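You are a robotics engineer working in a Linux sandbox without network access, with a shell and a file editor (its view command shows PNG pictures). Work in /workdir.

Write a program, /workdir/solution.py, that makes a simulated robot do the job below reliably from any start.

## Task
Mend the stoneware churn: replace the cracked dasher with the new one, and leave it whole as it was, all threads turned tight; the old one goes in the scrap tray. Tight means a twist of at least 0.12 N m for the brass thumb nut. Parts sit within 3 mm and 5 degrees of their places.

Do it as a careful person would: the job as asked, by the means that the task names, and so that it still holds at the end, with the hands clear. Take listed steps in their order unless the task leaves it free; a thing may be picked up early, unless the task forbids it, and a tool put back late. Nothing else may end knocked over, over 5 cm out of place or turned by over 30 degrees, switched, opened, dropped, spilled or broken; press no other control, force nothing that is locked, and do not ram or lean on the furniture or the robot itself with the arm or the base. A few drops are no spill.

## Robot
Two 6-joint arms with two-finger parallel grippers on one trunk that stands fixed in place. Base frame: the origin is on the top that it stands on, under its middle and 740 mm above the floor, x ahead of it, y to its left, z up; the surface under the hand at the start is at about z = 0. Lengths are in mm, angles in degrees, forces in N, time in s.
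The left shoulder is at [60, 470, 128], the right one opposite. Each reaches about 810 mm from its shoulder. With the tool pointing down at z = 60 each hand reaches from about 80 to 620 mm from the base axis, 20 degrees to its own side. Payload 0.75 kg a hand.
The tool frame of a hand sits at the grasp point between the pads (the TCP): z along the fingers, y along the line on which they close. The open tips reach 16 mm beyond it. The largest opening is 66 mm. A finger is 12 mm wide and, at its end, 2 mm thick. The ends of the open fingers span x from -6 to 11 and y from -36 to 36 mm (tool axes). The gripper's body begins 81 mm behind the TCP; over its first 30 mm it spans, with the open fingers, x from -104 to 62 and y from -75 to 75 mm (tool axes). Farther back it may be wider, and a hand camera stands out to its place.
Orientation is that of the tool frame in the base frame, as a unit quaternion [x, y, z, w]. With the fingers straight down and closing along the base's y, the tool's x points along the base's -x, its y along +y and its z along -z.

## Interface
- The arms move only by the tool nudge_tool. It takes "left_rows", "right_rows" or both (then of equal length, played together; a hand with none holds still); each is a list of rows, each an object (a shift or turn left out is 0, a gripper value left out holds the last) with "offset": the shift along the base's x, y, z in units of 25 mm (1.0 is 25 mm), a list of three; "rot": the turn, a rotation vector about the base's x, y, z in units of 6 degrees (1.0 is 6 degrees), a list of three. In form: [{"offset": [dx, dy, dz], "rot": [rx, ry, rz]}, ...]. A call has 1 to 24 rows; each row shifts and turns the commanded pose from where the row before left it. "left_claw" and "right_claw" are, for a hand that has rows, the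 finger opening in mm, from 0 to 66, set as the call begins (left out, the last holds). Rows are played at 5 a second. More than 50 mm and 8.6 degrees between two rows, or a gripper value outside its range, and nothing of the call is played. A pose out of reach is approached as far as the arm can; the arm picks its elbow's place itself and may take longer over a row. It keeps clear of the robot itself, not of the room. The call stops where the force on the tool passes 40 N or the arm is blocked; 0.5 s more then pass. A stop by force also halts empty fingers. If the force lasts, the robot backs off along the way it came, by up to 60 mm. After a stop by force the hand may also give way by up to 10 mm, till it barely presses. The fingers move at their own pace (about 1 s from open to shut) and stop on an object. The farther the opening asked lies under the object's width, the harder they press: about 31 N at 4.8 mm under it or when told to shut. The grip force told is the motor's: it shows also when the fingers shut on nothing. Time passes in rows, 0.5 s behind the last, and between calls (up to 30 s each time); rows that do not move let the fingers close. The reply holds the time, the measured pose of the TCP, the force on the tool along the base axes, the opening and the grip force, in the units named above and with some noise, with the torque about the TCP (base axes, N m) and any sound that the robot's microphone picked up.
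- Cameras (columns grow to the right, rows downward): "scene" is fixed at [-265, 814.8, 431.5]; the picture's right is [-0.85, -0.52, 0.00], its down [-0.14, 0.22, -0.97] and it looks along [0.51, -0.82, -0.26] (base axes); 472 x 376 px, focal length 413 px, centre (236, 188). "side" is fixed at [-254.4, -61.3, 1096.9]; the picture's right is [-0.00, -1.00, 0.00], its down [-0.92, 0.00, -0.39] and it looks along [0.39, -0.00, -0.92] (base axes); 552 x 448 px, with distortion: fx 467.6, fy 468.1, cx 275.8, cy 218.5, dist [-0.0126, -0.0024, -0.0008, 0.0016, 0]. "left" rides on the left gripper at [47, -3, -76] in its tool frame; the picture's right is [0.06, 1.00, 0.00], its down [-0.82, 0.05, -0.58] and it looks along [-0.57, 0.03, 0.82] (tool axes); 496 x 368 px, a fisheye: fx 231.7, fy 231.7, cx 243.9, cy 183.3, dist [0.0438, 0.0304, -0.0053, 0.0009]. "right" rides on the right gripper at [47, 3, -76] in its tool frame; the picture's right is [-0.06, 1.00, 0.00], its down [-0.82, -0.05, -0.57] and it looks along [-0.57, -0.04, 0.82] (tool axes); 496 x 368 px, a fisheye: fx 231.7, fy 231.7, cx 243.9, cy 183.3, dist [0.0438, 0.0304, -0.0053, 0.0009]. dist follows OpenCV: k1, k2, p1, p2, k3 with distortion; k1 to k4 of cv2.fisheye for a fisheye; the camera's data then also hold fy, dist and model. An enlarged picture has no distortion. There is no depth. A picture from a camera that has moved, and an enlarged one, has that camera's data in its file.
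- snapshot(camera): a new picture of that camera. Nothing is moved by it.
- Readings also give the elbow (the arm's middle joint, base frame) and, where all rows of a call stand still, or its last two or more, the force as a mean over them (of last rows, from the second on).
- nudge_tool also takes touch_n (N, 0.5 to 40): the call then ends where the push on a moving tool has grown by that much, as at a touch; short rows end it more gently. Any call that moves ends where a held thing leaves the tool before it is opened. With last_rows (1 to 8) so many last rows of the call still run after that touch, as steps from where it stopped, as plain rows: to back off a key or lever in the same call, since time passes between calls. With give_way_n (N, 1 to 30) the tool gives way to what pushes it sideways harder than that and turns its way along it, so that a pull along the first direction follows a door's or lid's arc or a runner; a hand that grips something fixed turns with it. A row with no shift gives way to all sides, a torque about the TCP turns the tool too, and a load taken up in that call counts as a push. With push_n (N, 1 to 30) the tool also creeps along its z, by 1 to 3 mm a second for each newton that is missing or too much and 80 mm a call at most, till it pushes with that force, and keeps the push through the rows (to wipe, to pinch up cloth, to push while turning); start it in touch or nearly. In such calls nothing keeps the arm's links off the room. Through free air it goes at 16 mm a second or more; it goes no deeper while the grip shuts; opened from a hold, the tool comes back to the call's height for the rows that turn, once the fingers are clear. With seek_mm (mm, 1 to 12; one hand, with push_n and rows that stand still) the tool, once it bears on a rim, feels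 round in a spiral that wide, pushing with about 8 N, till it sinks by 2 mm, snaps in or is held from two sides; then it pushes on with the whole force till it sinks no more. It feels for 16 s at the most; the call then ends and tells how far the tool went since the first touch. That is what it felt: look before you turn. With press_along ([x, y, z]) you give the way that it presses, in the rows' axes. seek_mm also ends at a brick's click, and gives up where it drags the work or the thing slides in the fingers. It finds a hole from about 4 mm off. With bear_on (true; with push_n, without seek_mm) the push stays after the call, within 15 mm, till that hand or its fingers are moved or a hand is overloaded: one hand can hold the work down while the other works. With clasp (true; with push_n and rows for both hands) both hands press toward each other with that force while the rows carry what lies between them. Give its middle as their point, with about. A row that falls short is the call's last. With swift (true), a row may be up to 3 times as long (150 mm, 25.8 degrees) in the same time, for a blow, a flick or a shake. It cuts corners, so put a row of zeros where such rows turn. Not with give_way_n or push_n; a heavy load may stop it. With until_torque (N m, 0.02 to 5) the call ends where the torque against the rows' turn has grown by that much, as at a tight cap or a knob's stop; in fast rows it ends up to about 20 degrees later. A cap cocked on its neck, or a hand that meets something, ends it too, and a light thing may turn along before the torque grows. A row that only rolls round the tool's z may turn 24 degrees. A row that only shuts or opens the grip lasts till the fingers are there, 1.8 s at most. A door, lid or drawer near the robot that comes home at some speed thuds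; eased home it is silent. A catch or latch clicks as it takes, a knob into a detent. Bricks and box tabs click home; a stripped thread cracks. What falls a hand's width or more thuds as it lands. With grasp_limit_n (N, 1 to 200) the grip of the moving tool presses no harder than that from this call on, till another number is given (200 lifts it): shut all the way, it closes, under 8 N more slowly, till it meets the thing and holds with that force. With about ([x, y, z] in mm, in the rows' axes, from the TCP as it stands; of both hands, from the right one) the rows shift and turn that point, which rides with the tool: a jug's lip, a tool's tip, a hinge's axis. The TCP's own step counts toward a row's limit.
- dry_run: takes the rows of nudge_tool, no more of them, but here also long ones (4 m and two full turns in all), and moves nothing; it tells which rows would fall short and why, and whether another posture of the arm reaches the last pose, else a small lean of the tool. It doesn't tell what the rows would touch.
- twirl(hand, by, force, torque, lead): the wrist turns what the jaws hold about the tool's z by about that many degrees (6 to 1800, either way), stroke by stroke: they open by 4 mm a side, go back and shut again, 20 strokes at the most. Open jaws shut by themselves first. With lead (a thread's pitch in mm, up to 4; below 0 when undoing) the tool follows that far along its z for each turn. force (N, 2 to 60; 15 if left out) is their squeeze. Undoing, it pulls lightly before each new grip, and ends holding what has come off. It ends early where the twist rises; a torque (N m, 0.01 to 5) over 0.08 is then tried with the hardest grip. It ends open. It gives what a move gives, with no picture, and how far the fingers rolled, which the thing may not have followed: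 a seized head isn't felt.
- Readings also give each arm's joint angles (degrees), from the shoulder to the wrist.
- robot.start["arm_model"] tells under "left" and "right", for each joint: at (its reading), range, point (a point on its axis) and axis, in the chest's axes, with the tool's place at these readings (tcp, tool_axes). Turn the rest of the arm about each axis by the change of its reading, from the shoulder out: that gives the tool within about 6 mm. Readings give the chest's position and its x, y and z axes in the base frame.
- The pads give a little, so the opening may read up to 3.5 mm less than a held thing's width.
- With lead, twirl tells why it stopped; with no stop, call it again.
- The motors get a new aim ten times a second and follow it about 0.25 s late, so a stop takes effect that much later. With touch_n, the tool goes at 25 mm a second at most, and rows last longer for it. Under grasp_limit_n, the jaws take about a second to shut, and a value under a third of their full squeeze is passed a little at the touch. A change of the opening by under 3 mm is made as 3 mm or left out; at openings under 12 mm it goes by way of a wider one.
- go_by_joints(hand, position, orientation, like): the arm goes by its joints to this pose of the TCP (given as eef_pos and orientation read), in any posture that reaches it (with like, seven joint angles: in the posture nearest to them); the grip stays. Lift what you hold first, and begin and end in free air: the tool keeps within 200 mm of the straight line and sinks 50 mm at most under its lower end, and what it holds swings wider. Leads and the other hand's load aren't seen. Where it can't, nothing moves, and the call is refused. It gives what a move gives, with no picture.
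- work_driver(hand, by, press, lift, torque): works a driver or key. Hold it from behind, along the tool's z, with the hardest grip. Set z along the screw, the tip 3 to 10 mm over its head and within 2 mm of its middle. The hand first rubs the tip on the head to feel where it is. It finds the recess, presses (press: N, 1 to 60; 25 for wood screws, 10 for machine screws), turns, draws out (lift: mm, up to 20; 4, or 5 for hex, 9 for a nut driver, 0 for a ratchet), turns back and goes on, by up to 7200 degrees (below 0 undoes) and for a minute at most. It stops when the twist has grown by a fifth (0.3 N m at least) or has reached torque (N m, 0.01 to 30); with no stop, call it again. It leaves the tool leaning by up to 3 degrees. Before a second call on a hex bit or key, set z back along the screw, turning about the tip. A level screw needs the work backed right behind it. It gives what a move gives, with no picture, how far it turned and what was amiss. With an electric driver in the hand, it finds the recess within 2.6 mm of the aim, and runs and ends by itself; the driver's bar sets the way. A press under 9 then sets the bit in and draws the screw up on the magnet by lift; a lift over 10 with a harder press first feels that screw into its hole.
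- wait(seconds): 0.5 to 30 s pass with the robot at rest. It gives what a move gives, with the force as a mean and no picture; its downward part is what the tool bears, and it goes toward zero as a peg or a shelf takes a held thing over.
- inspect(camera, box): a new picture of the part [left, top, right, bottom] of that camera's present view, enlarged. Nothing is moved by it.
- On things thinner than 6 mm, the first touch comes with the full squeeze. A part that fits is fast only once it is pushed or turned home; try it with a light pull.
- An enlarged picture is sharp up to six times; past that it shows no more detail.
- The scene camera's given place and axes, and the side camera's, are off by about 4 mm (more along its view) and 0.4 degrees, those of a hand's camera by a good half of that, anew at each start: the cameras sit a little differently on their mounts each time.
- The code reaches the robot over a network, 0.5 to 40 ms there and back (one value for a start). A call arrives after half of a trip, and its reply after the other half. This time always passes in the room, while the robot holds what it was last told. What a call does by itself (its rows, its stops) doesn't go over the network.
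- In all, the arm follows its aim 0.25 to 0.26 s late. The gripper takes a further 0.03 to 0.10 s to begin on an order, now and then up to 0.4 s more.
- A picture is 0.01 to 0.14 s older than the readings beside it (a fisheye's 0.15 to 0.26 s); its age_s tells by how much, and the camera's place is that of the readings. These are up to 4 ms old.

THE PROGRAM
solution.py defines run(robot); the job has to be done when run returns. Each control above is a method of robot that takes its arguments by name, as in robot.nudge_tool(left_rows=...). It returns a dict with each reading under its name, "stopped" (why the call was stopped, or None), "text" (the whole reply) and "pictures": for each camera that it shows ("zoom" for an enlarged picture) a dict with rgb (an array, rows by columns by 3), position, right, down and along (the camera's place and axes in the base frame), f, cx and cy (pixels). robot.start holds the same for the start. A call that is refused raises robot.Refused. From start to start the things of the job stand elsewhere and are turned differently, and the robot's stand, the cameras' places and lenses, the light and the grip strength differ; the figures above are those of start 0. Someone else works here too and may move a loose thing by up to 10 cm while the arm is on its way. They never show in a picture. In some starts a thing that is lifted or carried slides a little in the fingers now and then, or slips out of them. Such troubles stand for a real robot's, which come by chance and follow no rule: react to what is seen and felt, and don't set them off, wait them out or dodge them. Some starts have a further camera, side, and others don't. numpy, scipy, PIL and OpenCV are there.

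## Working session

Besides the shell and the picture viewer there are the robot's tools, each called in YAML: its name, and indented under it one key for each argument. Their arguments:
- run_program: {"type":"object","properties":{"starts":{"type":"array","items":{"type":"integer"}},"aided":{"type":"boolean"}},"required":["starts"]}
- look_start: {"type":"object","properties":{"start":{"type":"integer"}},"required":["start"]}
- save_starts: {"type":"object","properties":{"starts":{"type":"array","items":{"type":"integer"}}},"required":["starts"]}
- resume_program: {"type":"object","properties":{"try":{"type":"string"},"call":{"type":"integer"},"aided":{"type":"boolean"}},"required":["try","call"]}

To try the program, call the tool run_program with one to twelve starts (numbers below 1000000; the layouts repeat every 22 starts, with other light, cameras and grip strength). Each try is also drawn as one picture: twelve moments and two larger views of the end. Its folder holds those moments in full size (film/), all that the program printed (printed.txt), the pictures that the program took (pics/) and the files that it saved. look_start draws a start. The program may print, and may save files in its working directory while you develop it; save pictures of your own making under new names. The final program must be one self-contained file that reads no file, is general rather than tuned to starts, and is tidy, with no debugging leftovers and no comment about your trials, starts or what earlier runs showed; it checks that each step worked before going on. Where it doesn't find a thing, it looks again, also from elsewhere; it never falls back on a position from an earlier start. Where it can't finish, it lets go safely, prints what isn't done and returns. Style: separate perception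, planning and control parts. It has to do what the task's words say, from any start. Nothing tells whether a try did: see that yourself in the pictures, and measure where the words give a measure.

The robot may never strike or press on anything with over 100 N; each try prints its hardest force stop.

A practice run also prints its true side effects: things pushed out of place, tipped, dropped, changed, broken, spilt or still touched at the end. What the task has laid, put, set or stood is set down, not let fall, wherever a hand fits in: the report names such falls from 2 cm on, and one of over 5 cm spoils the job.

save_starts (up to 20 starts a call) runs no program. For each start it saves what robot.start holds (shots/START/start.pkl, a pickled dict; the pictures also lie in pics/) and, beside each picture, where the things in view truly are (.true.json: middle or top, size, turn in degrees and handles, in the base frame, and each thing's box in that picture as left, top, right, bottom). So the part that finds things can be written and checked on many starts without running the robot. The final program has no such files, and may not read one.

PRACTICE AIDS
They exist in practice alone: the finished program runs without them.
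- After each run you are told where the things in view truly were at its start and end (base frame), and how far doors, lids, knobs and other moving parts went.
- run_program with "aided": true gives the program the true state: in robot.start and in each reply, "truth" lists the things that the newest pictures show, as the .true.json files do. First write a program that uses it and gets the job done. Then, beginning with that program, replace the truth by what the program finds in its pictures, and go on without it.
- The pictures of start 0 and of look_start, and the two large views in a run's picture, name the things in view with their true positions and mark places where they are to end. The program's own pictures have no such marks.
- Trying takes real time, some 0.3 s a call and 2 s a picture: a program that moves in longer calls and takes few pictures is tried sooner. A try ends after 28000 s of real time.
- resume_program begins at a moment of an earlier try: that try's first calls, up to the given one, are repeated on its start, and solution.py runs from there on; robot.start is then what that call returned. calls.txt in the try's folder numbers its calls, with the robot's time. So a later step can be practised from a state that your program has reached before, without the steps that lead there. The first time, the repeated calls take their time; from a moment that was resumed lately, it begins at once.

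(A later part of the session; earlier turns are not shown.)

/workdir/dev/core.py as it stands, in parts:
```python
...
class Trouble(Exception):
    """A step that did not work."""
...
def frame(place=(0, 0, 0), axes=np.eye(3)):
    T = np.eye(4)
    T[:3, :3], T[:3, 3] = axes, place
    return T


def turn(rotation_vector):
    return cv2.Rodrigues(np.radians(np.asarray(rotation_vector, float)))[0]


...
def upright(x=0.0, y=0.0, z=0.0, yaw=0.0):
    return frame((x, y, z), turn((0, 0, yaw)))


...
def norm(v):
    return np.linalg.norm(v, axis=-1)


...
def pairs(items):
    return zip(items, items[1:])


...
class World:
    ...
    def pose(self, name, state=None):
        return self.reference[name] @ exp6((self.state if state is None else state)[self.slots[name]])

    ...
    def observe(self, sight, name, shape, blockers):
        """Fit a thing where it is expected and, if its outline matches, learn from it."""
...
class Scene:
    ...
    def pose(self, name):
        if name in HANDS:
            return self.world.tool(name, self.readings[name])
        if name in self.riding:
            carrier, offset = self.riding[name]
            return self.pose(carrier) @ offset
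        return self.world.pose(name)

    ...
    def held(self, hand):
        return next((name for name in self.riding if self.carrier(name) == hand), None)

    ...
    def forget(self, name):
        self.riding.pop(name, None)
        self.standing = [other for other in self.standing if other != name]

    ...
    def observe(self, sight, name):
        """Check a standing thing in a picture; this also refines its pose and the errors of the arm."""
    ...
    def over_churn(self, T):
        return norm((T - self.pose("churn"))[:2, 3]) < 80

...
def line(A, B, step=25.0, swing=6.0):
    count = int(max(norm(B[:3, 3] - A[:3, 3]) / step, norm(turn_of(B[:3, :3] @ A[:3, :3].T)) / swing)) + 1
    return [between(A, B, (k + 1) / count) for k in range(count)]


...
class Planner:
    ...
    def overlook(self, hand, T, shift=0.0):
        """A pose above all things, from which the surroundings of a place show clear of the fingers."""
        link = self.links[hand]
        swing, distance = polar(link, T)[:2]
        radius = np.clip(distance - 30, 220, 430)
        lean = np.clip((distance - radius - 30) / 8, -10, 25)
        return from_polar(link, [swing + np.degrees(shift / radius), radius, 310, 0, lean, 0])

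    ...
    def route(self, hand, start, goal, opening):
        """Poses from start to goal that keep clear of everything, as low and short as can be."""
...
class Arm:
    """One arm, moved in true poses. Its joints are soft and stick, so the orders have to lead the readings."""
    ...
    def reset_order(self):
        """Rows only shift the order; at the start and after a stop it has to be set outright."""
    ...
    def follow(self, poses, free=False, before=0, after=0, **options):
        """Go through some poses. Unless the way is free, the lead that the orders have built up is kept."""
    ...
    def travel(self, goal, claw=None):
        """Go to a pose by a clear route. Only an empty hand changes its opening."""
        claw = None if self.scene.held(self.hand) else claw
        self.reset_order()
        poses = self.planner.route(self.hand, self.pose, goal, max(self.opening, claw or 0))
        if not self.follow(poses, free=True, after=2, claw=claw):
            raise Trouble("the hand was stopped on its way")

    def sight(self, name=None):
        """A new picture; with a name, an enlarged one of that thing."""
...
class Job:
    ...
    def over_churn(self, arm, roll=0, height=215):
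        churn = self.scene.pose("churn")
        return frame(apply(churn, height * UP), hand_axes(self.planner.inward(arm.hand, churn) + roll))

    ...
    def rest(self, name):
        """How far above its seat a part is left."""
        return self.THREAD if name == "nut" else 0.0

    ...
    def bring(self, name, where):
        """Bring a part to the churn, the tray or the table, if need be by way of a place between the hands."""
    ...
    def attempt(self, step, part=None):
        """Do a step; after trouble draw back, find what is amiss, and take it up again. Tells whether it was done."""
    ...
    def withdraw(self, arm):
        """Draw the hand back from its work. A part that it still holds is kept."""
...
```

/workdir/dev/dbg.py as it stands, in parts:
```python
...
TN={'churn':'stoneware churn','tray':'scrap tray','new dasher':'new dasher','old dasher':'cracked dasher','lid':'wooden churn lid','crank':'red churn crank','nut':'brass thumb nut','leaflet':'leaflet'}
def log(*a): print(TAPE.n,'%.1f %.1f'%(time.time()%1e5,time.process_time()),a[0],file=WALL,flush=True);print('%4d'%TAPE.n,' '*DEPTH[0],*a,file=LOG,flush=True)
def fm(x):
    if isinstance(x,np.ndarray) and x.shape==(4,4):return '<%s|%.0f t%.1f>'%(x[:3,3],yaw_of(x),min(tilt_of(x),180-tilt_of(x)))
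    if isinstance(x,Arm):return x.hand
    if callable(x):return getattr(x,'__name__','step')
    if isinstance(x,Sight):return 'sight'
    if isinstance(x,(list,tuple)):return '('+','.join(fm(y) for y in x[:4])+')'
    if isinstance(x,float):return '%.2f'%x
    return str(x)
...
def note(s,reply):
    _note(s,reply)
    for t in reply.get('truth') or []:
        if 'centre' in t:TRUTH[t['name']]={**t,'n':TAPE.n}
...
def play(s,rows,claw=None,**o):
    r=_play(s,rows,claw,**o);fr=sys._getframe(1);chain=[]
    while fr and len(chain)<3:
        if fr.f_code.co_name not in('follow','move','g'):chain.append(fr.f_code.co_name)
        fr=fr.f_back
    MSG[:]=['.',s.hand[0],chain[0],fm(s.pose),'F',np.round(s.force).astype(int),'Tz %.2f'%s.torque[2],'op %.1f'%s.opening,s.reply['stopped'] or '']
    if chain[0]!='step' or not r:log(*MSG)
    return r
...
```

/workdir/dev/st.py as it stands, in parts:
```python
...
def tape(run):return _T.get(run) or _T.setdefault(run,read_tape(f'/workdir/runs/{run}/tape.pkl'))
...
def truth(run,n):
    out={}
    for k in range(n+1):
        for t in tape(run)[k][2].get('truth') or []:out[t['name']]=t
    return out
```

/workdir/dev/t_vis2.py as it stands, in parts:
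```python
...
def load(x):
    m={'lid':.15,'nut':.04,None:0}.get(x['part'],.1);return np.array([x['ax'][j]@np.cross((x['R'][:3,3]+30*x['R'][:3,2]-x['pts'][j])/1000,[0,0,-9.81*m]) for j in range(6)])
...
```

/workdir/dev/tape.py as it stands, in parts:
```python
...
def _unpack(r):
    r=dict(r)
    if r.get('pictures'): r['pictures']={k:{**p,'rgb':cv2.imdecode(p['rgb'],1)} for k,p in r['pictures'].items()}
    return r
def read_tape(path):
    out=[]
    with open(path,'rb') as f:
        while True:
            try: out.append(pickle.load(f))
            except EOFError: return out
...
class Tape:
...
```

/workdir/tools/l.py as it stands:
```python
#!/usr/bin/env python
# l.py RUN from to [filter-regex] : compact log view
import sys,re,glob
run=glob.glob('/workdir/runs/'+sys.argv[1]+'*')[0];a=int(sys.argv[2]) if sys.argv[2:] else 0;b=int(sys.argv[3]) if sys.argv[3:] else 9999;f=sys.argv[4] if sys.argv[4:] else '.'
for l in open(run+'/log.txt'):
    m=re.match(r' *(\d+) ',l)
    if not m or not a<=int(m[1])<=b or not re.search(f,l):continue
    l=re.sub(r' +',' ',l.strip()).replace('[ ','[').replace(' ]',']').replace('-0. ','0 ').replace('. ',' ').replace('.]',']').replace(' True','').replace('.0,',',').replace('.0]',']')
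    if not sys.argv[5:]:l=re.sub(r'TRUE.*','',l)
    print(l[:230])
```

```bash
cd /workdir/dev; cat src/10_geometry.py src/30_estimate.py; cat dbg.py tape.py st.py rec_states.py build.py
```

```text
"""Replace the cracked dasher of the stoneware churn.

Lengths are in mm and angles in degrees; a pose is a 4 x 4 matrix.
"""
from dataclasses import dataclass
from functools import partial
from itertools import product
from typing import NamedTuple

import cv2
import numpy as np
from scipy.spatial.transform import Rotation

HANDS = ("left", "right")
UP = np.array([0.0, 0.0, 1.0])


class Trouble(Exception):
    """A step that did not work."""


# ============================================================================
# Geometry
# ============================================================================

def frame(place=(0, 0, 0), axes=np.eye(3)):
    T = np.eye(4)
    T[:3, :3], T[:3, 3] = axes, place
    return T


def turn(rotation_vector):
    return cv2.Rodrigues(np.radians(np.asarray(rotation_vector, float)))[0]


def turn_of(axes):
    return Rotation.from_matrix(axes).as_rotvec(degrees=True)


def upright(x=0.0, y=0.0, z=0.0, yaw=0.0):
    return frame((x, y, z), turn((0, 0, yaw)))


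def raised(T, height):
    return upright(z=height) @ T


def inv(T):
    return frame(-T[:3, :3].T @ T[:3, 3], T[:3, :3].T)


def apply(T, points):
    return np.asarray(points, float) @ T[:3, :3].T + T[:3, 3]


def exp6(change):
    return frame(change[:3], turn(change[3:]))


def log6(T):
    return np.r_[T[:3, 3], turn_of(T[:3, :3])]


def norm(v):
    return np.linalg.norm(v, axis=-1)


def unit(v):
    v = np.asarray(v, float)
    return v / (norm(v)[..., None] + 1e-12)


def limited(v, length):
    return v * min(1, length / (norm(v) + 1e-12))


def wrap(angle, period=360.0):
    return (angle + period / 2) % period - period / 2


def bearing(v):
    return np.degrees(np.arctan2(v[1], v[0]))


def yaw_of(T):
    return bearing(T[:2, 0])


def tilt_of(T):
    return np.degrees(np.arccos(np.clip(T[2, 2], -1, 1)))


def nearest_turn(T, like, period):
    """Of the poses that look the same as T, the one most like another."""
    yaw = yaw_of(inv(T) @ like)
    return T @ upright(yaw=yaw - wrap(yaw, period) if period else yaw)


def pairs(items):
    return zip(items, items[1:])


def ring(radius, count, phase=0.0):
    angles = np.radians(phase + np.arange(count) * 360.0 / count)
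    return radius * np.c_[np.cos(angles), np.sin(angles)]


def hexagon(across_flats):
    return ring(across_flats / np.sqrt(3), 6, 30)


def at_height(points, z):
    return np.c_[points, np.full(len(points), z)]


def covariance(*deviations):
    return np.diag(np.square(np.hstack(deviations).astype(float)))


def turning_about(point, doubt):
    """The covariance of a pose, from one whose turns are about some point of the body."""
    lever = np.eye(6)
    lever[:3, 3:] = np.radians(np.cross(np.eye(3), point))
    return lever @ doubt @ lever.T


def rect(x0, x1, y0, y1):
    return np.array([(x0, y0), (x1, y0), (x1, y1), (x0, y1)], float)
# ============================================================================
# Perception: where the hands and the things truly are
# ============================================================================

class Linkage:
    """The joints of one arm, found in closed form from the pose of its tool."""

    def __init__(self, start, hand):
        model = start["arm_model"][hand]
        chest = frame(start["chest position"], np.array(start["chest axes"], float).T)
        points = apply(chest, list(model["point"]) + [model["tcp"]])
        self.shoulder = points[1]
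        self.upper, self.fore, self.hand = norm(np.diff(points[1::2], axis=0))

    def wrist(self, T):
        return T[:3, 3] - self.hand * T[:3, 2]

    def joints(self, T):
        """A point on each joint's axis, and the axes."""
        wrist = self.wrist(T)
        span = wrist - self.shoulder
        length = min(norm(span), self.upper + self.fore - 1)
        across = unit(np.cross(UP, span))
        along = (length ** 2 + self.upper ** 2 - self.fore ** 2) / (2 * length)
        elbow = self.shoulder + along * unit(span) + np.sqrt(self.upper ** 2 - along ** 2) * np.cross(unit(span), across)
        fore = unit(wrist - elbow)
        return ([self.shoulder, self.shoulder, elbow, wrist, wrist, wrist],
                [UP, across, across, fore, unit(np.cross(fore, T[:3, 2])), T[:3, 2]])

    def angles(self, T):
        """The angles of the joints, each from some zero."""
        points, (_, across, _, fore, hinge, along) = self.joints(T)
        upper = points[2] - points[1]
        turns = (((0, 1, 0), across, UP), (UP, upper, across), (upper, fore, across),
                 (across, hinge, fore), (fore, along, hinge), (hinge, T[:3, 1], along))
        return np.degrees([np.arctan2(np.cross(a, b) @ axis, np.dot(a, b)) for a, b, axis in turns])

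    def slack(self, T):
        """The middle and half the width of the range by which an order may lead each joint without moving it."""
        out = norm((self.wrist(T) - self.shoulder)[:2])
        return np.array([[0, (185 - out) / 220, -0.25, 0, 0, 0], [0.25, 0.2 + out / 420, 0.45, 0.3, 0.4, 0]])

    def stretch(self, T):
        """The share of the arm's length that a pose needs. The sag takes up some of it."""
        return norm(self.wrist(T) - self.shoulder + 18 * UP) / (self.upper + self.fore)

    def strain(self, T):
        """How awkward a pose is for the arm; infinite if it is out of range."""
        span, stretch = self.wrist(T) - self.shoulder, self.stretch(T)
        if stretch > 0.985 or norm(span) < 190 or norm(span[:2]) < 125:
            return np.inf
        _, (_, across, _, fore, hinge, along) = self.joints(T)
        pitch, twist, roll = np.degrees(np.arccos(np.clip([fore @ along, across @ hinge, hinge @ T[:3, 1]], -1, 1)))
        if not 24 < pitch < 120 or twist > 75 or roll > 163:
            return np.inf
        return max(stretch - 0.9, 0) * 12 + twist / 60 + (roll / 180) ** 2

    def bent(self, T, offsets):
        """Where the tool is if the joints are off their readings by these angles."""
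        result = np.eye(4)
        for point, axis, offset in zip(*self.joints(T), offsets):
            axes = turn(axis * offset)
            result = result @ frame(point - axes @ point, axes)
        return result @ T


class World:
    """A Kalman filter over the errors of both arms and the poses of the things that stand about.

    Each arm has six joint offsets, a shift of its readings, and the pose of its camera on the tool.
    Each thing has a pose. All are kept as changes to a reference.
    """
    ARM_DOUBT = [1.5, 1.5, 1.5, 2.0, 2.0, 4.0, 4.0, 2.0, 1.0]
    MOUNT_DOUBT = [0.25, 0.25, 0.4, 0.15, 0.15, 0.15]

    def __init__(self, start):
        self.links = {hand: Linkage(start, hand) for hand in HANDS}
        self.state, self.doubt = np.zeros(0), np.zeros((0, 0))
        self.slots, self.reference = {}, {}

    def enter(self, name, reference, deviations):
        """Add an entry to the filter, or begin it anew."""
        if name not in self.slots:
            self.slots[name] = np.arange(len(deviations)) + len(self.state)
            self.state = np.pad(self.state, (0, len(deviations)))
            self.doubt = np.pad(self.doubt, (0, len(deviations)))
        slot = self.slots[name]
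        self.reference[name], self.state[slot] = reference, 0
        self.doubt[slot, :] = self.doubt[:, slot] = 0
        self.doubt[slot, slot] = np.square(deviations)

    def enter_arm(self, hand, mount):
        self.enter(hand, None, self.ARM_DOUBT)
        self.enter(hand + " camera", mount, self.MOUNT_DOUBT)

    def pose(self, name, state=None):
        return self.reference[name] @ exp6((self.state if state is None else state)[self.slots[name]])

    def tool(self, hand, reading, state=None):
        """The true pose of a tool whose pose is read."""
        errors = (self.state if state is None else state)[self.slots[hand]]
        return frame(errors[6:]) @ self.links[hand].bent(reading, errors[:6])

    def reading_at(self, hand, goal):
        """The pose that is read when the tool truly is at the goal."""
        reading = goal
        for _ in range(4):
            reading = reading @ inv(self.tool(hand, reading)) @ goal
        return reading

    def camera(self, hand, reading, state=None):
        return self.tool(hand, reading, state) @ self.pose(hand + " camera", state)

    def expect(self, hand, reading, name):
        """The pose of a thing in a hand's camera, and its derivative by the state."""
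        def relative(state):
            return inv(self.camera(hand, reading, state)) @ self.pose(name, state)

        T = relative(self.state)
        slopes = np.zeros((6, len(self.state)))
        for i in np.concatenate([self.slots[key] for key in (hand, hand + " camera", name)]):
            state = self.state.copy()
            state[i] += SMALL_STEP
            slopes[:, i] = log6(inv(T) @ relative(state)) / SMALL_STEP
        return T, slopes

    def loosen(self, name, deviations):
        slot = self.slots[name][:len(deviations)]
        self.doubt[slot, slot] += np.square(deviations)

    def learn(self, sight, name, fit):
        """Move towards a fit that was made with a loose guess, unless it can't be true."""
        guess, slopes = self.expect(sight.hand, sight.reading, name)
        change = log6(inv(guess) @ nearest_turn(fit.pose, guess, KINDS[name].period))
        weight = np.linalg.inv(slopes @ self.doubt @ slopes.T + fit.doubt + model_doubt(name, guess))
        plausible = change @ weight @ change < 40
        if plausible:
            self.state = self.state + self.doubt @ slopes.T @ weight @ change
        return plausible

    def observe(self, sight, name, shape, blockers):
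        """Fit a thing where it is expected and, if its outline matches, learn from it."""
        saved = self.state.copy()
        for final in (False, True):
            guess, slopes = self.expect(sight.hand, sight.reading, name)
            doubt = slopes @ self.doubt @ slopes.T + model_doubt(name, guess)
            fit = (sight.view.fit if final else sight.view.fit_in_depth)(shape, guess, doubt, blockers)
            change = log6(inv(guess) @ fit.pose)
            gain = self.doubt @ slopes.T @ np.linalg.inv(doubt)
            self.state = self.state + gain @ change
            if fit.good and (final or norm(change) < 2):
                self.doubt = self.doubt - gain @ (doubt - fit.doubt) @ gain.T
                return fit
        self.state = saved
        return fit


def model_doubt(name, T):
    """What the filter leaves unexplained in a pose: most along the line of sight, and for small things."""
    pivot, size = KINDS[name].grip * UP, np.sqrt(KINDS[name].shape.edges[:, :3].var(0).sum())
    sight = inv(T)[:3, 3] - pivot
    doubt = covariance([0.1 + 0.002 * norm(sight)] * 3, [0.3 + 3 / size] * 3)
    doubt[:3, :3] += np.outer(sight, sight) * (0.003 + 0.1 / size) ** 2
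    return turning_about(pivot, doubt)
# ---- development logging ----
import pickle,traceback,functools,sys,time
WALL=open('wall.txt','w')
np.set_printoptions(precision=1,suppress=True,linewidth=250)
LOG=open('log.txt','w');DEPTH=[0];TRUTH={}
TN={'churn':'stoneware churn','tray':'scrap tray','new dasher':'new dasher','old dasher':'cracked dasher','lid':'wooden churn lid','crank':'red churn crank','nut':'brass thumb nut','leaflet':'leaflet'}
def log(*a): print(TAPE.n,'%.1f %.1f'%(time.time()%1e5,time.process_time()),a[0],file=WALL,flush=True);print('%4d'%TAPE.n,' '*DEPTH[0],*a,file=LOG,flush=True)
def fm(x):
    if isinstance(x,np.ndarray) and x.shape==(4,4):return '<%s|%.0f t%.1f>'%(x[:3,3],yaw_of(x),min(tilt_of(x),180-tilt_of(x)))
    if isinstance(x,Arm):return x.hand
    if callable(x):return getattr(x,'__name__','step')
    if isinstance(x,Sight):return 'sight'
    if isinstance(x,(list,tuple)):return '('+','.join(fm(y) for y in x[:4])+')'
    if isinstance(x,float):return '%.2f'%x
    return str(x)
def tru(name):
    t=TRUTH.get(TN.get(name))
    return '' if not t else 'TRUE(%d) %s z%s yaw %s tilt %s'%(t['n'],t['centre'][:2],t['foot_top_z'],t['yaw'],t['tilt'])
def traced(cls,name):
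    f=getattr(cls,name)
    @functools.wraps(f)
    def g(s,*a,**k):
        log('>',name,*[fm(x) for x in a]);DEPTH[0]+=1
        try:r=f(s,*a,**k)
        except Exception as e:
            DEPTH[0]-=1;log('!',name,repr(e));raise
        DEPTH[0]-=1
        if r is not None:log('<',name,fm(r))
        return r
    setattr(cls,name,g)
for n in list(vars(Job)):
    if not n.startswith('_') and callable(vars(Job)[n]) and not isinstance(vars(Job)[n],staticmethod) and n not in('use','churn_arm','spot','check','gauge','gauge_held','seat_pose','over_nut','arrived','rest','placing','target','feel','turn_nut'):traced(Job,n)
_note=Arm.note
def note(s,reply):
    _note(s,reply)
    for t in reply.get('truth') or []:
        if 'centre' in t:TRUTH[t['name']]={**t,'n':TAPE.n}
Arm.note=note
_play=Arm.play
def play(s,rows,claw=None,**o):
    r=_play(s,rows,claw,**o);fr=sys._getframe(1);chain=[]
    while fr and len(chain)<3:
        if fr.f_code.co_name not in('follow','move','g'):chain.append(fr.f_code.co_name)
        fr=fr.f_back
    MSG[:]=['.',s.hand[0],chain[0],fm(s.pose),'F',np.round(s.force).astype(int),'Tz %.2f'%s.torque[2],'op %.1f'%s.opening,s.reply['stopped'] or '']
    if chain[0]!='step' or not r:log(*MSG)
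    return r
MSG=[]
Arm.play=play
_step=Stroke.step
def step(st,goal,length,lean=.7):
    _step(st,goal,length,lean);log('.',MSG[1],'s%.1f'%length,MSG[3],MSG[5],'gap %.1f %s lag %.1f push %.0f'%(st.gap(goal),(st.miss(goal)-st.shift)[:2],st.lag,st.push),'aim %s'%-st.shift[:2] if st.shift.any() else '')
Stroke.step=step
def draw(view,items,blockers=(),sc=2):
    im=cv2.resize(view.rgb,None,fx=sc,fy=sc,interpolation=cv2.INTER_CUBIC)
    for shape,T in items:
        P,tg,w,_=view.visible(shape,T,blockers)
        if not len(P):continue
        uv,n=view.project(T,P,tg);off,st=view.edges_near(uv,n,2)
        for q,o,s in zip(uv,off,st):
            cv2.circle(im,tuple(np.round(((q+.5)*sc-.5)*8).astype(int)),12,(0,255,255) if abs(o)<1 and s>5 else (255,0,255),-1,cv2.LINE_AA,3)
    return im
FITS=[]
_fit=View.fit
def fit(s,*a,**k):
    r=_fit(s,*a,**k);FITS.append(r);return r
View.fit=fit
def watched(name):
    f=getattr(Scene,name)
    def g(s,sight,thing,*a):
        del FITS[:];old=s.pose(thing) if thing in s.names() else None
        r=f(s,sight,thing,*a);b=FITS[-1] if name=='observe' else max(FITS,key=lambda x:x.match,default=Fit(0,0,0,0))
        known=thing in s.names()
        log('#',name,thing,r,'m %.2f s %.2f'%(b.match,b.seen),fm(s.pose(thing)) if known else '','d %s'%log6(inv(old)@s.pose(thing)) if old is not None else '','off '+fm(s.riding[thing][1]) if name=='measure' else '',tru(thing))
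        if known and os.environ.get('DRAW'):
            im=draw(sight.view,[(s.shape(thing),s.relative(sight,thing))],s.blockers(sight,thing));cv2.putText(im,'%d %s %s %.2f'%(TAPE.n,name,thing,b.match),(5,28),0,1,(255,255,0),2)
            cv2.imwrite('f%04d_%s_%s.jpg'%(TAPE.n,name,thing.replace(' ','')),im[:,:,::-1])
        return r
    setattr(Scene,name,g)
for n in('observe','measure','find','find_on_churn'):watched(n)
_run0=run
def run(robot):
    try:_run0(robot)
    except Exception:
        log(traceback.format_exc());print(traceback.format_exc().strip().split('\n')[-1][-200:])
# ---- record / replay ----
import os,pickle,json
def _pack(r):
    r=dict(r)
    if r.get('pictures'): r['pictures']={k:{**p,'rgb':cv2.imencode('.png',np.ascontiguousarray(p['rgb']))[1]} for k,p in r['pictures'].items()}
    return r
def _unpack(r):
    r=dict(r)
    if r.get('pictures'): r['pictures']={k:{**p,'rgb':cv2.imdecode(p['rgb'],1)} for k,p in r['pictures'].items()}
    return r
def read_tape(path):
    out=[]
    with open(path,'rb') as f:
        while True:
            try: out.append(pickle.load(f))
            except EOFError: return out
class TapeEnd(BaseException): pass
class Tape:
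    def __init__(s,robot,src=None,upto=None):
        s.robot=robot;s.old=[];s.n=0
        s.Refused=getattr(robot,'Refused',KeyError)
        if robot is not None and os.path.exists('/workdir/dev/resume.txt') and robot.start.get('t',1)>0.5:
            src,upto=open('/workdir/dev/resume.txt').read().split();upto=int(upto)
        if src: s.old=read_tape(f'/workdir/runs/{src}/tape.pkl')[:None if upto is None else upto+1]
        s.f=open('tape.pkl','wb') if robot is not None else None
        s.start=_unpack(s.old[0][2]) if s.old else robot.start
        s.save('start',{},s.start)
    def save(s,name,kw,r):
        if s.f: pickle.dump((name,kw,_pack(r)),s.f);s.f.flush()
    def __getattr__(s,name):
        def call(**kw):
            s.n+=1
            if s.n<len(s.old):
                assert s.old[s.n][0]==name,(s.n,name,s.old[s.n][0])
                r=_unpack(s.old[s.n][2])
            elif s.robot is None: raise TapeEnd()
            else:
                try:r=getattr(s.robot,name)(**kw)
                except s.Refused as e:
                    s.save(name,kw,{'refused':str(e)});log('REFUSED',name,str(e)[:200]);raise
            s.save(name,kw,r)
            if 'refused' in r:raise s.Refused(r['refused'])
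            return r
        return call
_run=run
def run(robot):
    global TAPE
    TAPE=Tape(robot)
    _run(TAPE)
# state(run, n): the scene after call n of a run (replayed with its own code, cached), loaded into the present core; sight(run, n)
import os,subprocess,pickle,rp
from data import *
from ba2 import draw
from tape_lib import _unpack
def state(run,n):
    p=f'/tmp/state_{run}_{n}.pkl'
    if not os.path.exists(p):
        subprocess.run(['python','/workdir/dev/rp.py',run,str(n)],stdout=subprocess.DEVNULL);os.rename('/tmp/state.pkl',p)
    sc,pl=rp.restore(run,p);sc.riding.pop('stud',None);return sc,pl
_T={}
def sight(run,n,sc=None):
    t=_T.get(run) or _T.setdefault(run,read_tape(f'/workdir/runs/{run}/tape.pkl'));h=t[n][1]['camera']
    r=next(t[k][2] for k in range(n,-1,-1) if h+'_eef_pos' in t[k][2])
    s=Sight(h,frame(r[h+'_eef_pos'],Rotation.from_quat(r[h+'_orientation']).as_matrix()),r[h+'_opening'],View(list(_unpack(t[n][2])['pictures'].values())[0]))
    if sc:sc.readings[h]=s.reading
    return s
def fm(x):return '<%s|%.0f t%.1f>'%(x[:3,3],yaw_of(x),min(tilt_of(x),180-tilt_of(x)))
_S={}
def tape(run):return _T.get(run) or _T.setdefault(run,read_tape(f'/workdir/runs/{run}/tape.pkl'))
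def after(run,n):
    "the scene once call n has been digested"
    import core,copy
    S=_S.get(run) or _S.setdefault(run,pickle.load(open(f'/workdir/dev/states/{run}.pkl','rb')));d=copy.deepcopy(S[n])
    w=core.World(tape(run)[0][2]);vars(w).update(d['world']);sc=core.Scene(w);vars(sc).update(d['scene']);vars(sc).update(S['maps']);return sc
def truth(run,n):
    out={}
    for k in range(n+1):
        for t in tape(run)[k][2].get('truth') or []:out[t['name']]=t
    return out
# rec_states.py RUN: replays a run with its own code and keeps the state before every call -> states/RUN.pkl
import sys,os,types,pickle,copy,shutil
run=sys.argv[1];d=f'/tmp/rs_{run}';shutil.rmtree(d,ignore_errors=True);os.makedirs(d);os.chdir(d)
m=types.ModuleType('sol');sys.modules['sol']=m;g=m.__dict__
exec(compile(open(f'/workdir/runs/{run}/solution.py').read(),'solution.py','exec'),g)
jobs=[];init=g['Job'].__init__
def new(s,*a):init(s,*a);jobs.append(s)
g['Job'].__init__=new;S={};ga=g['Tape'].__getattr__
def get(s,name):
    if jobs:
        sc=jobs[0].scene
        S[s.n]=copy.deepcopy(dict(scene={k:v for k,v in vars(sc).items() if k not in('world','room','table')},world={k:v for k,v in vars(sc.world).items() if k!='links'}))
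    return ga(s,name)
g['Tape'].__getattr__=get
g['TAPE']=g['Tape'](None,run,None)
try:g['_run'](g['TAPE'])
except g['TapeEnd']:pass
sc=jobs[0].scene;S['maps']=dict(room=sc.room,table=sc.table)
pickle.dump(S,open(f'/workdir/dev/states/{run}.pkl','wb'))
import sys,glob
# build.py [extra files...] -> /workdir/solution.py
parts=[open(f).read().strip('\n') for f in sorted(glob.glob('/workdir/dev/src/*.py'))]
parts+=[open(f).read().strip('\n') for f in sys.argv[1:]]
open('/workdir/solution.py','w').write('\n\n\n'.join(parts)+'\n')
open('/workdir/dev/core.py','w').write('\n\n\n'.join(open(f).read().strip('\n') for f in sorted(glob.glob('/workdir/dev/src/*.py')))+'\n')
```

```bash
cd /workdir; ls runs | tail -8; ls runs/027_start34; python tools/l.py 027_start34 120 140 | cut -c1-200 | tail -40
```

```text
026_start35
026_start45
027_start28
027_start29
027_start30
027_start34
027_start36
027_start47
calls.txt
film
film.png
log.txt
pics
printed.txt
solution.py
tape.pkl
wall.txt
120  r s3.0 <[79.8 -229.7 18.8]|-65 t4.7> [2 -1 16] gap 5.1 [0.1 -0.1] lag 0.0 push 9
120 > let_go right crank
121  r relax <[79.9 -229.6 18.8]|-65 t4.8> F [1 -2 9] Tz -0.05 op 33.5
122  r let_go <[83.1 -235.8 76.4]|-66 t4.0> F [0 1 -7] Tz -0.02 op 50.4
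123 # observe crank m 0.92 s 1.00 <[80 -229.8 -0]|116 t0.0> d [0.2 -0.3 0 0 0 1.1] 
123 < attempt
123 > attempt step lid
123 > bring lid table
123 > take_hold right lid <[175.9 -36.3 136.5]|-105 t0.0>
123 > regard right churn <[175.9 -36.3 191.5]|-105 t0.0> 64
124  r travel <[177.3 -36.7 186.1]|-105 t0.5> F [-4 -12 -5] Tz 0.01 op 64.5
125 # observe churn m 0.88 s 0.84 <[175.7 -38.2 -0]|143 t0.0> d [-0.2 -0.1 0 0 0 -0] 
125 < regard sight
126 # measure lid m 0.97 s 0.90 <[175.6 -38.3 100.2]|143 t0.2> d [0.1 0.1 0.3 0.2 -0.1 0] off <[0 0.1 100.2]|-0 t0.2> 
127  r s25.0 <[176.6 -36 160.1]|-105 t0.3> [0 2 4] gap 23.4 [-0.4 -0.3] lag 0.0 push -2
128  r s14.0 <[176.4 -35.5 146.3]|-105 t0.3> [-1 3 5] gap 9.6 [-0.2 -0.8] lag 0.0 push -1
129  r s5.7 <[175.4 -36.3 140.4]|-105 t0.5> [0 2 4] gap 3.7 [0.8 -0] lag 0.0 push -1
130  r s3.2 <[176.9 -36.4 137.5]|-105 t0.4> [0 1 4] gap 0.8 [-0.7 0.1] lag 0.0 push -1
131  r grip <[177.3 -36.6 136.6]|-105 t0.4> F [1 8 4] Tz -0.02 op 44.9
131 > lift right lid
132  r s4.0 <[177.1 -37.6 136.9]|-105 t0.7> [0 0 -5] gap 66.4 [0.2 1] lag 3.7 push -4
133  r s4.0 <[177.1 -37.4 141.6]|-105 t0.9> [-2 -7 -7] gap 61.7 [0.2 0.8] lag 0.0 push -2
134  r step <[176 -37.6 160.4]|-105 t0.9> F [-1 -4 0] Tz 0.00 op 5.2 stopped in row 1 (right hand): the held thing left the tool; the commanded pose is now the measured one
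134 ! lift Trouble('the hand was stopped')
134 ! bring Trouble('the hand was stopped')
134 > recover lid
134 > withdraw right
136  r relax <[176 -37.6 160.5]|-105 t1.1> F [-1 -6 -3] Tz -0.02 op 21.1
137  r s25.0 <[175.8 -38.2 181.2]|-105 t1.5> [-1 -5 -5] gap 49.4 [0.3 1] lag 4.4 push -4
138  r s25.0 <[176.4 -37 208.6]|-105 t1.2> [-2 -6 -5] gap 21.9 [0.1 0.2] lag 0.0 push -4
139  r s13.1 <[176 -37.8 220.9]|-105 t1.2> [-3 -12 -6] gap 9.6 [0.5 1.2] lag 0.0 push -3
139 > locate lid
139 > find_on_churn lid
139 > over_churn right 0
139 < over_churn <[175.7 -38.2 215]|-105 t0.0>
139 > regard right churn <[175.7 -38.2 215]|-105 t0.0> 66
140  r travel <[175.8 -37.3 211.9]|-105 t0.3> F [5 15 4] Tz 0.03 op 65.8
```

```bash
cd /workdir; python tools/l.py 027_start36 118 134 | cut -c1-200 | tail -30; cat tools/l.py; sed -n 125,140p runs/027_start34/calls.txt | cut -c1-150
```

```text
118 # observe crank m 0.88 s 1.00 <[39.5 249.5 0]|-95 t0.0> d [0.1 0.1 0 0 0 0] 
118 < attempt
118 > attempt step lid
118 > bring lid table
118 > take_hold left lid <[220.5 121.4 136.7]|115 t0.0>
118 > regard left churn <[220.5 121.4 191.7]|115 t0.0> 64
119  l travel <[222.2 123.4 189.4]|115 t0.5> F [-5 10 -5] Tz 0.05 op 63.5
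120 # observe churn m 0.80 s 0.84 <[219.5 122.9 -0]|-146 t0.0> d [0 -0.1 0 0 0 0.2] 
120 < regard sight
121 # measure lid m 0.87 s 0.89 <[219.6 123.1 100.1]|-146 t0.4> d [0 0.1 -0.1 0 0.1 0] off <[-0.2 -0.2 100.1]|-0 t0.4> 
122  l s25.0 <[220.6 119.9 164.3]|115 t0.8> [0 -1 5] gap 27.7 [-0.1 1.4] lag 0.0 push -1
123  l s16.6 <[221.2 121.4 148]|115 t0.6> [1 -2 4] gap 11.4 [-0.7 -0.1] lag 0.0 push -1
124  l s6.8 <[220.5 120.6 140.4]|115 t0.9> [1 -1 5] gap 3.8 [0.1 0.7] lag 0.0 push -0
125  l s3.3 <[220.9 122.3 137.2]|115 t0.8> [1 -1 5] gap 0.6 [-0.3 -1] lag 0.0 push -0
126  l grip <[219.6 122.8 136.9]|115 t1.1> F [-4 5 0] Tz 0.00 op 44.7
126 > lift left lid
127  l s4.0 <[219.7 123.4 138.9]|115 t1.4> [-3 5 -7] gap 64.8 [-0.1 -0.6] lag 1.9 push -2
128  l s4.0 <[219.4 123.6 141.1]|115 t1.6> [-1 4 -5] gap 62.6 [0.2 -0.8] lag 3.8 push -4
129  l step <[219.3 123.4 143.4]|115 t1.7> F [1 -4 2] Tz 0.01 op 18.6 stopped in row 1 (left hand): the held thing left the tool; the commanded pose is now the measured one
129 ! lift Trouble('the hand was stopped')
129 ! bring Trouble('the hand was stopped')
129 > recover lid
129 > withdraw left
131  l relax <[219.7 123.7 143.4]|115 t1.8> F [-1 1 -1] Tz 0.03 op 34.5
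132  l s25.0 <[219 123.4 162.1]|115 t2.4> [0 1 -6] gap 51.3 [1 -0.2] lag 6.3 push -3
133  l s25.0 <[219.9 123.7 187.8]|116 t2.2> [-1 0 -6] gap 25.6 [0.6 -1.1] lag 0.0 push -3
134  l s15.4 <[221 122.4 202.8]|115 t1.9> [-1 0 -6] gap 10.6 [-0.2 -0.2] lag 0.0 push -3
#!/usr/bin/env python
# l.py RUN from to [filter-regex] : compact log view
import sys,re,glob
run=glob.glob('/workdir/runs/'+sys.argv[1]+'*')[0];a=int(sys.argv[2]) if sys.argv[2:] else 0;b=int(sys.argv[3]) if sys.argv[3:] else 9999;f=sys.argv[4] if sys.argv[4:] else '.'
for l in open(run+'/log.txt'):
    m=re.match(r' *(\d+) ',l)
    if not m or not a<=int(m[1])<=b or not re.search(f,l):continue
    l=re.sub(r' +',' ',l.strip()).replace('[ ','[').replace(' ]',']').replace('-0. ','0 ').replace('. ',' ').replace('.]',']').replace(' True','').replace('.0,',',').replace('.0]',']')
    if not sys.argv[5:]:l=re.sub(r'TRUE.*','',l)
    print(l[:230])
125 219.8 s snapshot
126 219.9 s inspect
127 220.9 s nudge_tool
128 221.6 s nudge_tool
129 222.4 s nudge_tool
130 223.2 s nudge_tool
131 224.7 s nudge_tool
132 225.6 s nudge_tool
133 226.3 s nudge_tool
134 227.8 s nudge_tool
135 228.6 s go_by_joints
136 230.6 s nudge_tool
137 231.5 s nudge_tool
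138 232.4 s nudge_tool
139 233.2 s nudge_tool
140 234.3 s nudge_tool
```

```bash
cd /workdir; for f in runs/*/log.txt; do if grep -q "left the tool" $f; then n=$(grep -m1 -n "left the tool" $f | cut -d: -f1); echo "== $f"; head -n $n $f | grep "> lift" | tail -1 | tr -s ' ' | cut -c1-80; head -n $n $f | grep -E " (l|r) grip " | tail -1 | tr -s ' ' | cut -c1-80;  sed -n ${n}p $f | tr -s ' ' | cut -c1-110; fi; done; ls runs | wc -l
```

```text
== runs/017_start4/log.txt
 133 . r grip <[189.7 -10.8 168.5]|104 t0.3> F [2 8 5] Tz -0.03 op 25.2 
 134 . r roll <[178.5 -9.4 167.5]|-138 t1.1> F [0 0 0] Tz 0.03 op 0.0 stopped in row 6 (right hand): the held 
== runs/020_start2/log.txt
 101 > lift left crank
 106 . l pause <[183.7 64.7 177.6]|161 t1.6> F [ 1 -2 1] Tz -0.01 op 0.0 stopped in row 1 (left hand): the hel
== runs/025_start42/log.txt
 383 > lift left nut
 391 . l travel <[242.1 232.8 162.3]|168 t0.7> F [ 2 -3 2] Tz 0.00 op 0.0 stopped in row 4 (left hand): the he
== runs/026_start35/log.txt
 156 > lift left old dasher
 156 . l grip <[227.8 113.2 112. ]|116 t1.0> F [-1 3 -1] Tz 0.03 op 20.6 
 163 . l step <[227.3 113.9 202.7]|115 t1.0> F [ 1 -2 1] Tz 0.01 op 0.0 stopped in row 1 (left hand): the held
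== runs/027_start30/log.txt
 84 > lift left nut
 84 . l grip <[204. 72.5 170.5]|-100 t0.7> F [0 0 0] Tz 0.03 op 25.4 
 91 . l travel <[176. 134.1 197. ]|171 t0.2> F [ 0 2 -2] Tz -0.04 op 0.0 stopped in row 14 (left hand): the he
== runs/027_start34/log.txt
 131 > lift right lid
 131 . r grip <[177.3 -36.6 136.6]|-105 t0.4> F [1 8 4] Tz -0.02 op 44.9 
 134 . r step <[176. -37.6 160.4]|-105 t0.9> F [-1 -4 0] Tz 0.00 op 5.2 stopped in row 1 (right hand): the hel
== runs/027_start36/log.txt
 126 > lift left lid
 126 . l grip <[219.6 122.8 136.9]|115 t1.1> F [-4 5 0] Tz 0.00 op 44.7 
 129 . l step <[219.3 123.4 143.4]|115 t1.7> F [ 1 -4 2] Tz 0.01 op 18.6 stopped in row 1 (left hand): the hel
64
```

```bash
cd /workdir/dev; cat x_trials.py | head -40; python - <<'E'
from st import *
t=tape('027_start47')
for k in (84,85,86,110,135,167,187):
    print(k,t[k][0],[x for x in t[k][2].keys()][:30] if k==84 else '')
for n,v in truth('027_start47',90).items():print(v)
E
```

```text
# ---- experiment: repeated insertions with made-up errors ----
_fit_on=Job.fit_on;DONE=set()
def trials(self,arm,name):
    scene, kind = self.scene, KINDS[name]
    entry, hover = kind.entry - kind.seat, ROD_TOP + 14 - kind.seat
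    rest = self.rest(name)
    goal0 = self.placing(arm, name, self.seat_pose(name), "churn")
    turned = upright(yaw=yaw_of(inv(self.seat_pose(name)) @ goal0 @ scene.riding[name][1]))
    def aim():
        offset = scene.riding[name][1]
        return nearest_turn(self.seat_pose(name) @ turned, goal0 @ offset, kind.period) @ inv(offset)
    r={'new dasher':1.0,'lid':2.5,'crank':1.0,'nut':1.4}[name]
    for k,e in enumerate(ring(r,5 if name!='lid' else 2,10)):
        if k%3==0:
            self.regard(arm, "churn", raised(goal0, hover + 10))
            if name in self.BELOW:scene.measure(arm.sight(self.BELOW[name]), self.BELOW[name])
        arm.travel(raised(aim(), hover))
        before=scene.riding[name][1];self.gauge(arm, name)
        log('X slip',log6(inv(before)@scene.riding[name][1]))
        scene.observe(arm.sight(), "churn")
        goal=frame((*e,0))@aim()
        if name=='crank':goal=goal@upright(yaw=(2,-2,0)[k%3])
        stroke = Stroke(arm, -UP, scene.riding[name][1][:3, 3])
        stroke.run(raised(goal, entry + 4), 8)
        stroke.line_up(goal, 0.4 if name in ("crank", "nut") else 0.7)
        n0=TAPE.n
        ok=stroke.work_in(raised(goal, max(self.LAST_LEDGE - kind.seat, rest + 2)), 2, 4 if name == "crank" else 0)
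        log('X trial',name,e,ok,'calls',n0,TAPE.n,TAPE.n-n0,'gap %.1f'%(stroke.gap(goal)-rest))
        arm.relax();up=Stroke(arm,UP)
        up.run(raised(goal,hover),5,10,12)
def fit_on(self,arm,name):
    if name not in DONE:
        DONE.add(name);trials(self,arm,name)
    return _fit_on(self,arm,name)
Job.fit_on=fit_on
84 inspect ['stopped', 'text', '4.85 times; it has an f, cx and cy of its own', 'truth', 'pictures']
85 nudge_tool 
86 nudge_tool 
110 inspect 
135 snapshot 
167 snapshot 
187 nudge_tool 
{'name': 'stoneware churn', 'centre': [216.0, 49.0, 77.0], 'size': [180.0, 160.0, 153.0], 'yaw': -130.0, 'tilt': 0, 'foot_top_z': [0.0, 153.0]}
{'name': 'new dasher', 'centre': [81.0, -260.0, 56.0], 'size': [100.0, 100.0, 111.0], 'yaw': 62.0, 'tilt': 0, 'foot_top_z': [0.0, 111.0]}
{'name': 'wooden churn lid', 'centre': [216.0, 49.0, 114.0], 'size': [132.0, 132.0, 28.0], 'yaw': -130.0, 'tilt': 0, 'foot_top_z': [100.0, 128.0]}
{'name': 'red churn crank', 'centre': [198.0, 28.0, 149.0], 'size': [81.0, 35.0, 42.0], 'yaw': -130.0, 'tilt': 6, 'foot_top_z': [123.0, 174.0]}
{'name': 'brass thumb nut', 'centre': [352.0, 414.0, 7.0], 'size': [27.0, 27.0, 12.0], 'yaw': -84.0, 'tilt': 1, 'foot_top_z': [1.0, 14.0]}
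{'name': 'crock scrap', 'top': [272.0, -216.0, 4.0], 'size': [164.0, 144.0], 'yaw': -77.0}
{'name': 'scrap tray', 'centre': [272.0, -216.0, 18.0], 'size': [170.0, 150.0, 35.0], 'yaw': -77.0, 'tilt': 0, 'foot_top_z': [0.0, 35.0]}
{'name': 'leaflet', 'centre': [495.0, 211.0, 133.0], 'size': [420.0, 193.0, 265.0], 'yaw': -99.0, 'tilt': 0, 'foot_top_z': [0.0, 265.0]}
{'name': 'cracked dasher', 'centre': [216.0, 48.0, 86.0], 'size': [100.0, 100.0, 111.0], 'yaw': -130.0, 'tilt': 0, 'foot_top_z': [30.0, 141.0]}
```

```bash
cd /workdir/dev; cat > x_drop.py <<'E'
# ---- experiment: a carried part is let go on its way ----
MOMENTS={84:('nut','table','left'),110:('crank','table','left'),135:('lid','table','left'),167:('old dasher','tray','right'),187:('new dasher','churn','right')}
def next_experiment():
    p='/workdir/dev/drop_queue.txt';L=open(p).read().strip().split('\n');open(p,'w').write('\n'.join(L[1:]));return L[0].split()
def restore(run,n):
    global TAPE
    old=read_tape(f'/workdir/runs/{run}/tape.pkl');TAPE.start=_unpack(old[0][2]);job=Job(TAPE)
    S=pickle.load(open(f'/workdir/dev/states/{run}.pkl','rb'));d=S[n]
    vars(job.scene.world).update(d['world']);vars(job.scene).update(d['scene']);vars(job.scene).update(S['maps'])
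    last=next(old[k][2] for k in range(n,-1,-1) if 'left_eef_pos' in old[k][2])
    for arm in job.arms.values():
        arm.note(last);arm.order=arm.reading
    job.home_yaw={k:0.0 for k in('crank','lid','nut','new dasher')};job.undone=9
    return job
def run(robot):
    global TAPE
    TAPE=Tape(robot)
    mode,n,dist,turned,*rest=next_experiment();n=int(n);dist=float(dist);name,where,hand=MOMENTS[n]
    job=restore('027_start47',n);job.active=hand;arm=job.arms[hand];arm.shut=job.scene.held(hand) is not None
    log('X',mode,name,dist,turned);travel=Arm.travel;armed=[True];seen=[]
    def dropping(s,goal,claw=None):
        if not(armed and s.scene.held(s.hand)):return travel(s,goal,claw)
        armed.clear();s.reset_order();A=s.pose;poses=[A]+s.planner.route(s.hand,A,goal,s.opening)
        poses=[T for a,b in pairs(poses) for T in line(a,b,2)]
        if float(turned):
            R=turn((0,0,float(turned)));poses=[frame(A[:3,3]+R@(T[:3,3]-A[:3,3]),T[:3,:3]) for T in poses]
        L=np.cumsum([norm(b[:3,3]-a[:3,3]) for a,b in pairs([A]+poses)]);k=min(int(np.searchsorted(L,dist)),len(poses)-2)
        s.follow(poses[:k+1][::-12][::-1],free=True,after=1)
        log('X let go at',fm(s.scene.pose(name)),'from churn',(s.scene.pose(name)-s.scene.pose('churn'))[:3,3])
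        s.follow(poses[k+1:k+6][-1:],free=True,after=2,claw=min(s.opening+12,66));s.play([s.order]*8,0);TAPE.dropped=TAPE.n
        raise Trouble('the hand was stopped on its way')
    Arm.travel=dropping
    try:
        if mode=='look':
            try:job.bring(name,where)
            except Trouble:pass
            job.withdraw(arm);job.scene.forget(name) if name not in('lid',) else None
            for roll in(0,70,-70):
                arm.travel(job.over_churn(arm,roll,260),66);s=arm.sight();job.scene.observe(s,'churn')
            for t in TAPE.robot.snapshot(camera='scene').get('truth') or []:TRUTH[t['name']]={**t,'n':TAPE.n}
            t=TRUTH.get(TN[name]);print(name,dist,turned,'->',t and {k:t[k] for k in('centre','yaw','tilt','foot_top_z','n')})
            if t:
                for shift in(0,90,-90):
                    arm.travel(job.planner.overlook(arm.hand,upright(*t['centre'][:2]),shift),66);arm.sight()
        else:
            print(name,dist,turned,'done' if job.attempt(partial(job.bring,name,where),name) else 'FAILED',TAPE.n)
            if rest:job.attempt(partial(job.bring,name,rest[0]),name)
    except Exception:
        log(traceback.format_exc());print(traceback.format_exc().strip().split('\n')[-1][-200:])
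E
python build.py dbg.py tape.py x_drop.py; ls resume.txt; printf 'look 84 3 0\nlook 84 20 0\nlook 84 45 0\nlook 84 70 0\n' > drop_queue.txt; python ../tools/l.py 027_start47 183 192 | cut -c1-150
```

```text
183  r pause <[81.9 -265.4 100.8]|-97 t19.2> F [0 -2 6] Tz -0.01 op 41.4
184 # observe new dasher m 0.91 s 0.92 <[81.1 -260.2 0]|62 t0.0> d [0.1 0.6 0 0 0 0.1] 
185  r s9.3 <[82.1 -259.6 91.5]|-96 t19.3> [0 -1 6] gap 4.9 [-1 -0.4] lag 0.0 push -1
186  r s4.4 <[81 -259.1 85.3]|-96 t19.0> [-2 -1 7] gap -1.0 [0.4 1.2] lag 0.0 push 0
187  r grip <[80.9 -259.1 84.8]|-96 t19.0> F [1 -5 2] Tz -0.04 op 19.6
187 > lift right new dasher
188  r s4.0 <[80.3 -260.3 85.2]|-96 t18.5> [1 -1 -8] gap 44.6 [0.6 1.2] lag 3.6 push -1
189  r s4.0 <[82.4 -260.5 87.7]|-96 t18.1> [2 3 -8] gap 42.1 [-1.5 1.4] lag 5.1 push -1
190  r s4.0 <[80.2 -259.4 91.4]|-96 t18.6> [2 3 -10] gap 38.4 [0.6 0.3] lag 0.0 push 0
191  r s22.0 <[81.1 -259.9 112.2]|-95 t18.6> [-1 3 -9] gap 37.6 [-0.3 0.8] lag 0.0 push -1
192  r s22.0 <[81 -259.8 134.5]|-95 t18.6> [2 2 -8] gap 15.3 [-0.1 0.7] lag 0.0 push -2ls: cannot access 'resume.txt': No such file or directory
```

resume_program:
  try: "027_start47"
  call: 84
  aided: true

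```text
start 47: the program ran to its end; ended at 202 s after 21 calls; force stops 0; side effects: none; picture: runs/028_start47/film.png
truly, at the start (base frame, mm): stoneware churn middle [216.0, 49.0, 77.0], turned -130.0 degrees; new dasher middle [81.0, -260.0, 56.0], turned 62.0 degrees; wooden churn lid middle [216.0, 49.0, 114.0], turned -130.0 degrees; red churn crank middle [199.0, 28.0, 149.0], turned -130.0 degrees; brass thumb nut middle [216.0, 49.0, 148.0], turned -130.0 degrees; crock scrap top [272.0, -216.0, 4.0], turned -77.0 degrees; scrap tray middle [272.0, -216.0, 18.0], turned -77.0 degrees; leaflet middle [495.0, 211.0, 133.0], turned -99.0 degrees
truly, at the end (base frame, mm): stoneware churn middle [216.0, 49.0, 77.0], turned -130.0 degrees; new dasher middle [81.0, -260.0, 56.0], turned 62.0 degrees; wooden churn lid middle [216.0, 49.0, 114.0], turned -130.0 degrees; red churn crank middle [199.0, 28.0, 149.0], turned -130.0 degrees; brass thumb nut middle [243.0, 60.0, 131.0], turned 109.0 degrees; cracked dasher middle [216.0, 49.0, 86.0], turned -130.0 degrees; crock scrap top [272.0, -216.0, 4.0], turned -77.0 degrees; scrap tray middle [272.0, -216.0, 18.0], turned -77.0 degrees; leaflet middle [495.0, 211.0, 133.0], turned -99.0 degrees
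nut 3.0 0 -> {'centre': [243.0, 60.0, 131.0], 'yaw': 109.0, 'tilt': 90, 'foot_top_z': [115.0, 148.0], 'n': 14}
```

```bash
cd /workdir/dev; printf 'look 84 12 0\nlook 84 25 0\nlook 84 45 0\nlook 84 70 0\nlook 84 110 0\nlook 110 5 0\nlook 110 20 0\nlook 110 45 0\nlook 110 70 0\nlook 110 110 0\n' > drop_queue.txt
```

```text
(no output)
```

resume_program:
  try: "027_start47"
  call: 84
  aided: true

```text
start 47: the program ran to its end; ended at 202 s after 21 calls; force stops 0; side effects: none; picture: runs/029_start47/film.png
truly, at the start (base frame, mm): stoneware churn middle [216.0, 49.0, 77.0], turned -130.0 degrees; new dasher middle [81.0, -260.0, 56.0], turned 62.0 degrees; wooden churn lid middle [216.0, 49.0, 114.0], turned -130.0 degrees; red churn crank middle [199.0, 28.0, 149.0], turned -130.0 degrees; brass thumb nut middle [216.0, 49.0, 148.0], turned -130.0 degrees; crock scrap top [272.0, -216.0, 4.0], turned -77.0 degrees; scrap tray middle [272.0, -216.0, 18.0], turned -77.0 degrees; leaflet middle [495.0, 211.0, 133.0], turned -99.0 degrees
truly, at the end (base frame, mm): stoneware churn middle [216.0, 49.0, 77.0], turned -130.0 degrees; new dasher middle [81.0, -260.0, 56.0], turned 62.0 degrees; wooden churn lid middle [216.0, 49.0, 114.0], turned -130.0 degrees; red churn crank middle [199.0, 28.0, 149.0], turned -130.0 degrees; brass thumb nut middle [248.0, 81.0, 124.0], turned -175.0 degrees; cracked dasher middle [216.0, 49.0, 86.0], turned -130.0 degrees; crock scrap top [272.0, -216.0, 4.0], turned -77.0 degrees; scrap tray middle [272.0, -216.0, 18.0], turned -77.0 degrees; leaflet middle [495.0, 211.0, 133.0], turned -99.0 degrees
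nut 12.0 0 -> {'centre': [248.0, 81.0, 124.0], 'yaw': -175.0, 'tilt': 180, 'foot_top_z': [118.0, 130.0], 'n': 14}
```

resume_program:
  try: "027_start47"
  call: 84
  aided: true

```text
start 47: the program ran to its end; ended at 203 s after 21 calls; force stops 0; side effects: none; picture: runs/030_start47/film.png
truly, at the start (base frame, mm): stoneware churn middle [216.0, 49.0, 77.0], turned -130.0 degrees; new dasher middle [81.0, -260.0, 56.0], turned 62.0 degrees; wooden churn lid middle [216.0, 49.0, 114.0], turned -130.0 degrees; red churn crank middle [199.0, 28.0, 149.0], turned -130.0 degrees; brass thumb nut middle [216.0, 49.0, 148.0], turned -130.0 degrees; crock scrap top [272.0, -216.0, 4.0], turned -77.0 degrees; scrap tray middle [272.0, -216.0, 18.0], turned -77.0 degrees; leaflet middle [495.0, 211.0, 133.0], turned -99.0 degrees
truly, at the end (base frame, mm): stoneware churn middle [216.0, 49.0, 77.0], turned -130.0 degrees; new dasher middle [81.0, -260.0, 56.0], turned 62.0 degrees; wooden churn lid middle [216.0, 49.0, 114.0], turned -130.0 degrees; red churn crank middle [198.0, 28.0, 149.0], turned -130.0 degrees; brass thumb nut middle [239.0, 68.0, 130.0], turned 101.0 degrees; cracked dasher middle [216.0, 48.0, 86.0], turned -130.0 degrees; crock scrap top [272.0, -216.0, 4.0], turned -77.0 degrees; scrap tray middle [272.0, -216.0, 18.0], turned -77.0 degrees; leaflet middle [495.0, 211.0, 133.0], turned -99.0 degrees
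nut 25.0 0 -> {'centre': [239.0, 68.0, 130.0], 'yaw': 101.0, 'tilt': 30, 'foot_top_z': [116.0, 144.0], 'n': 14}
```

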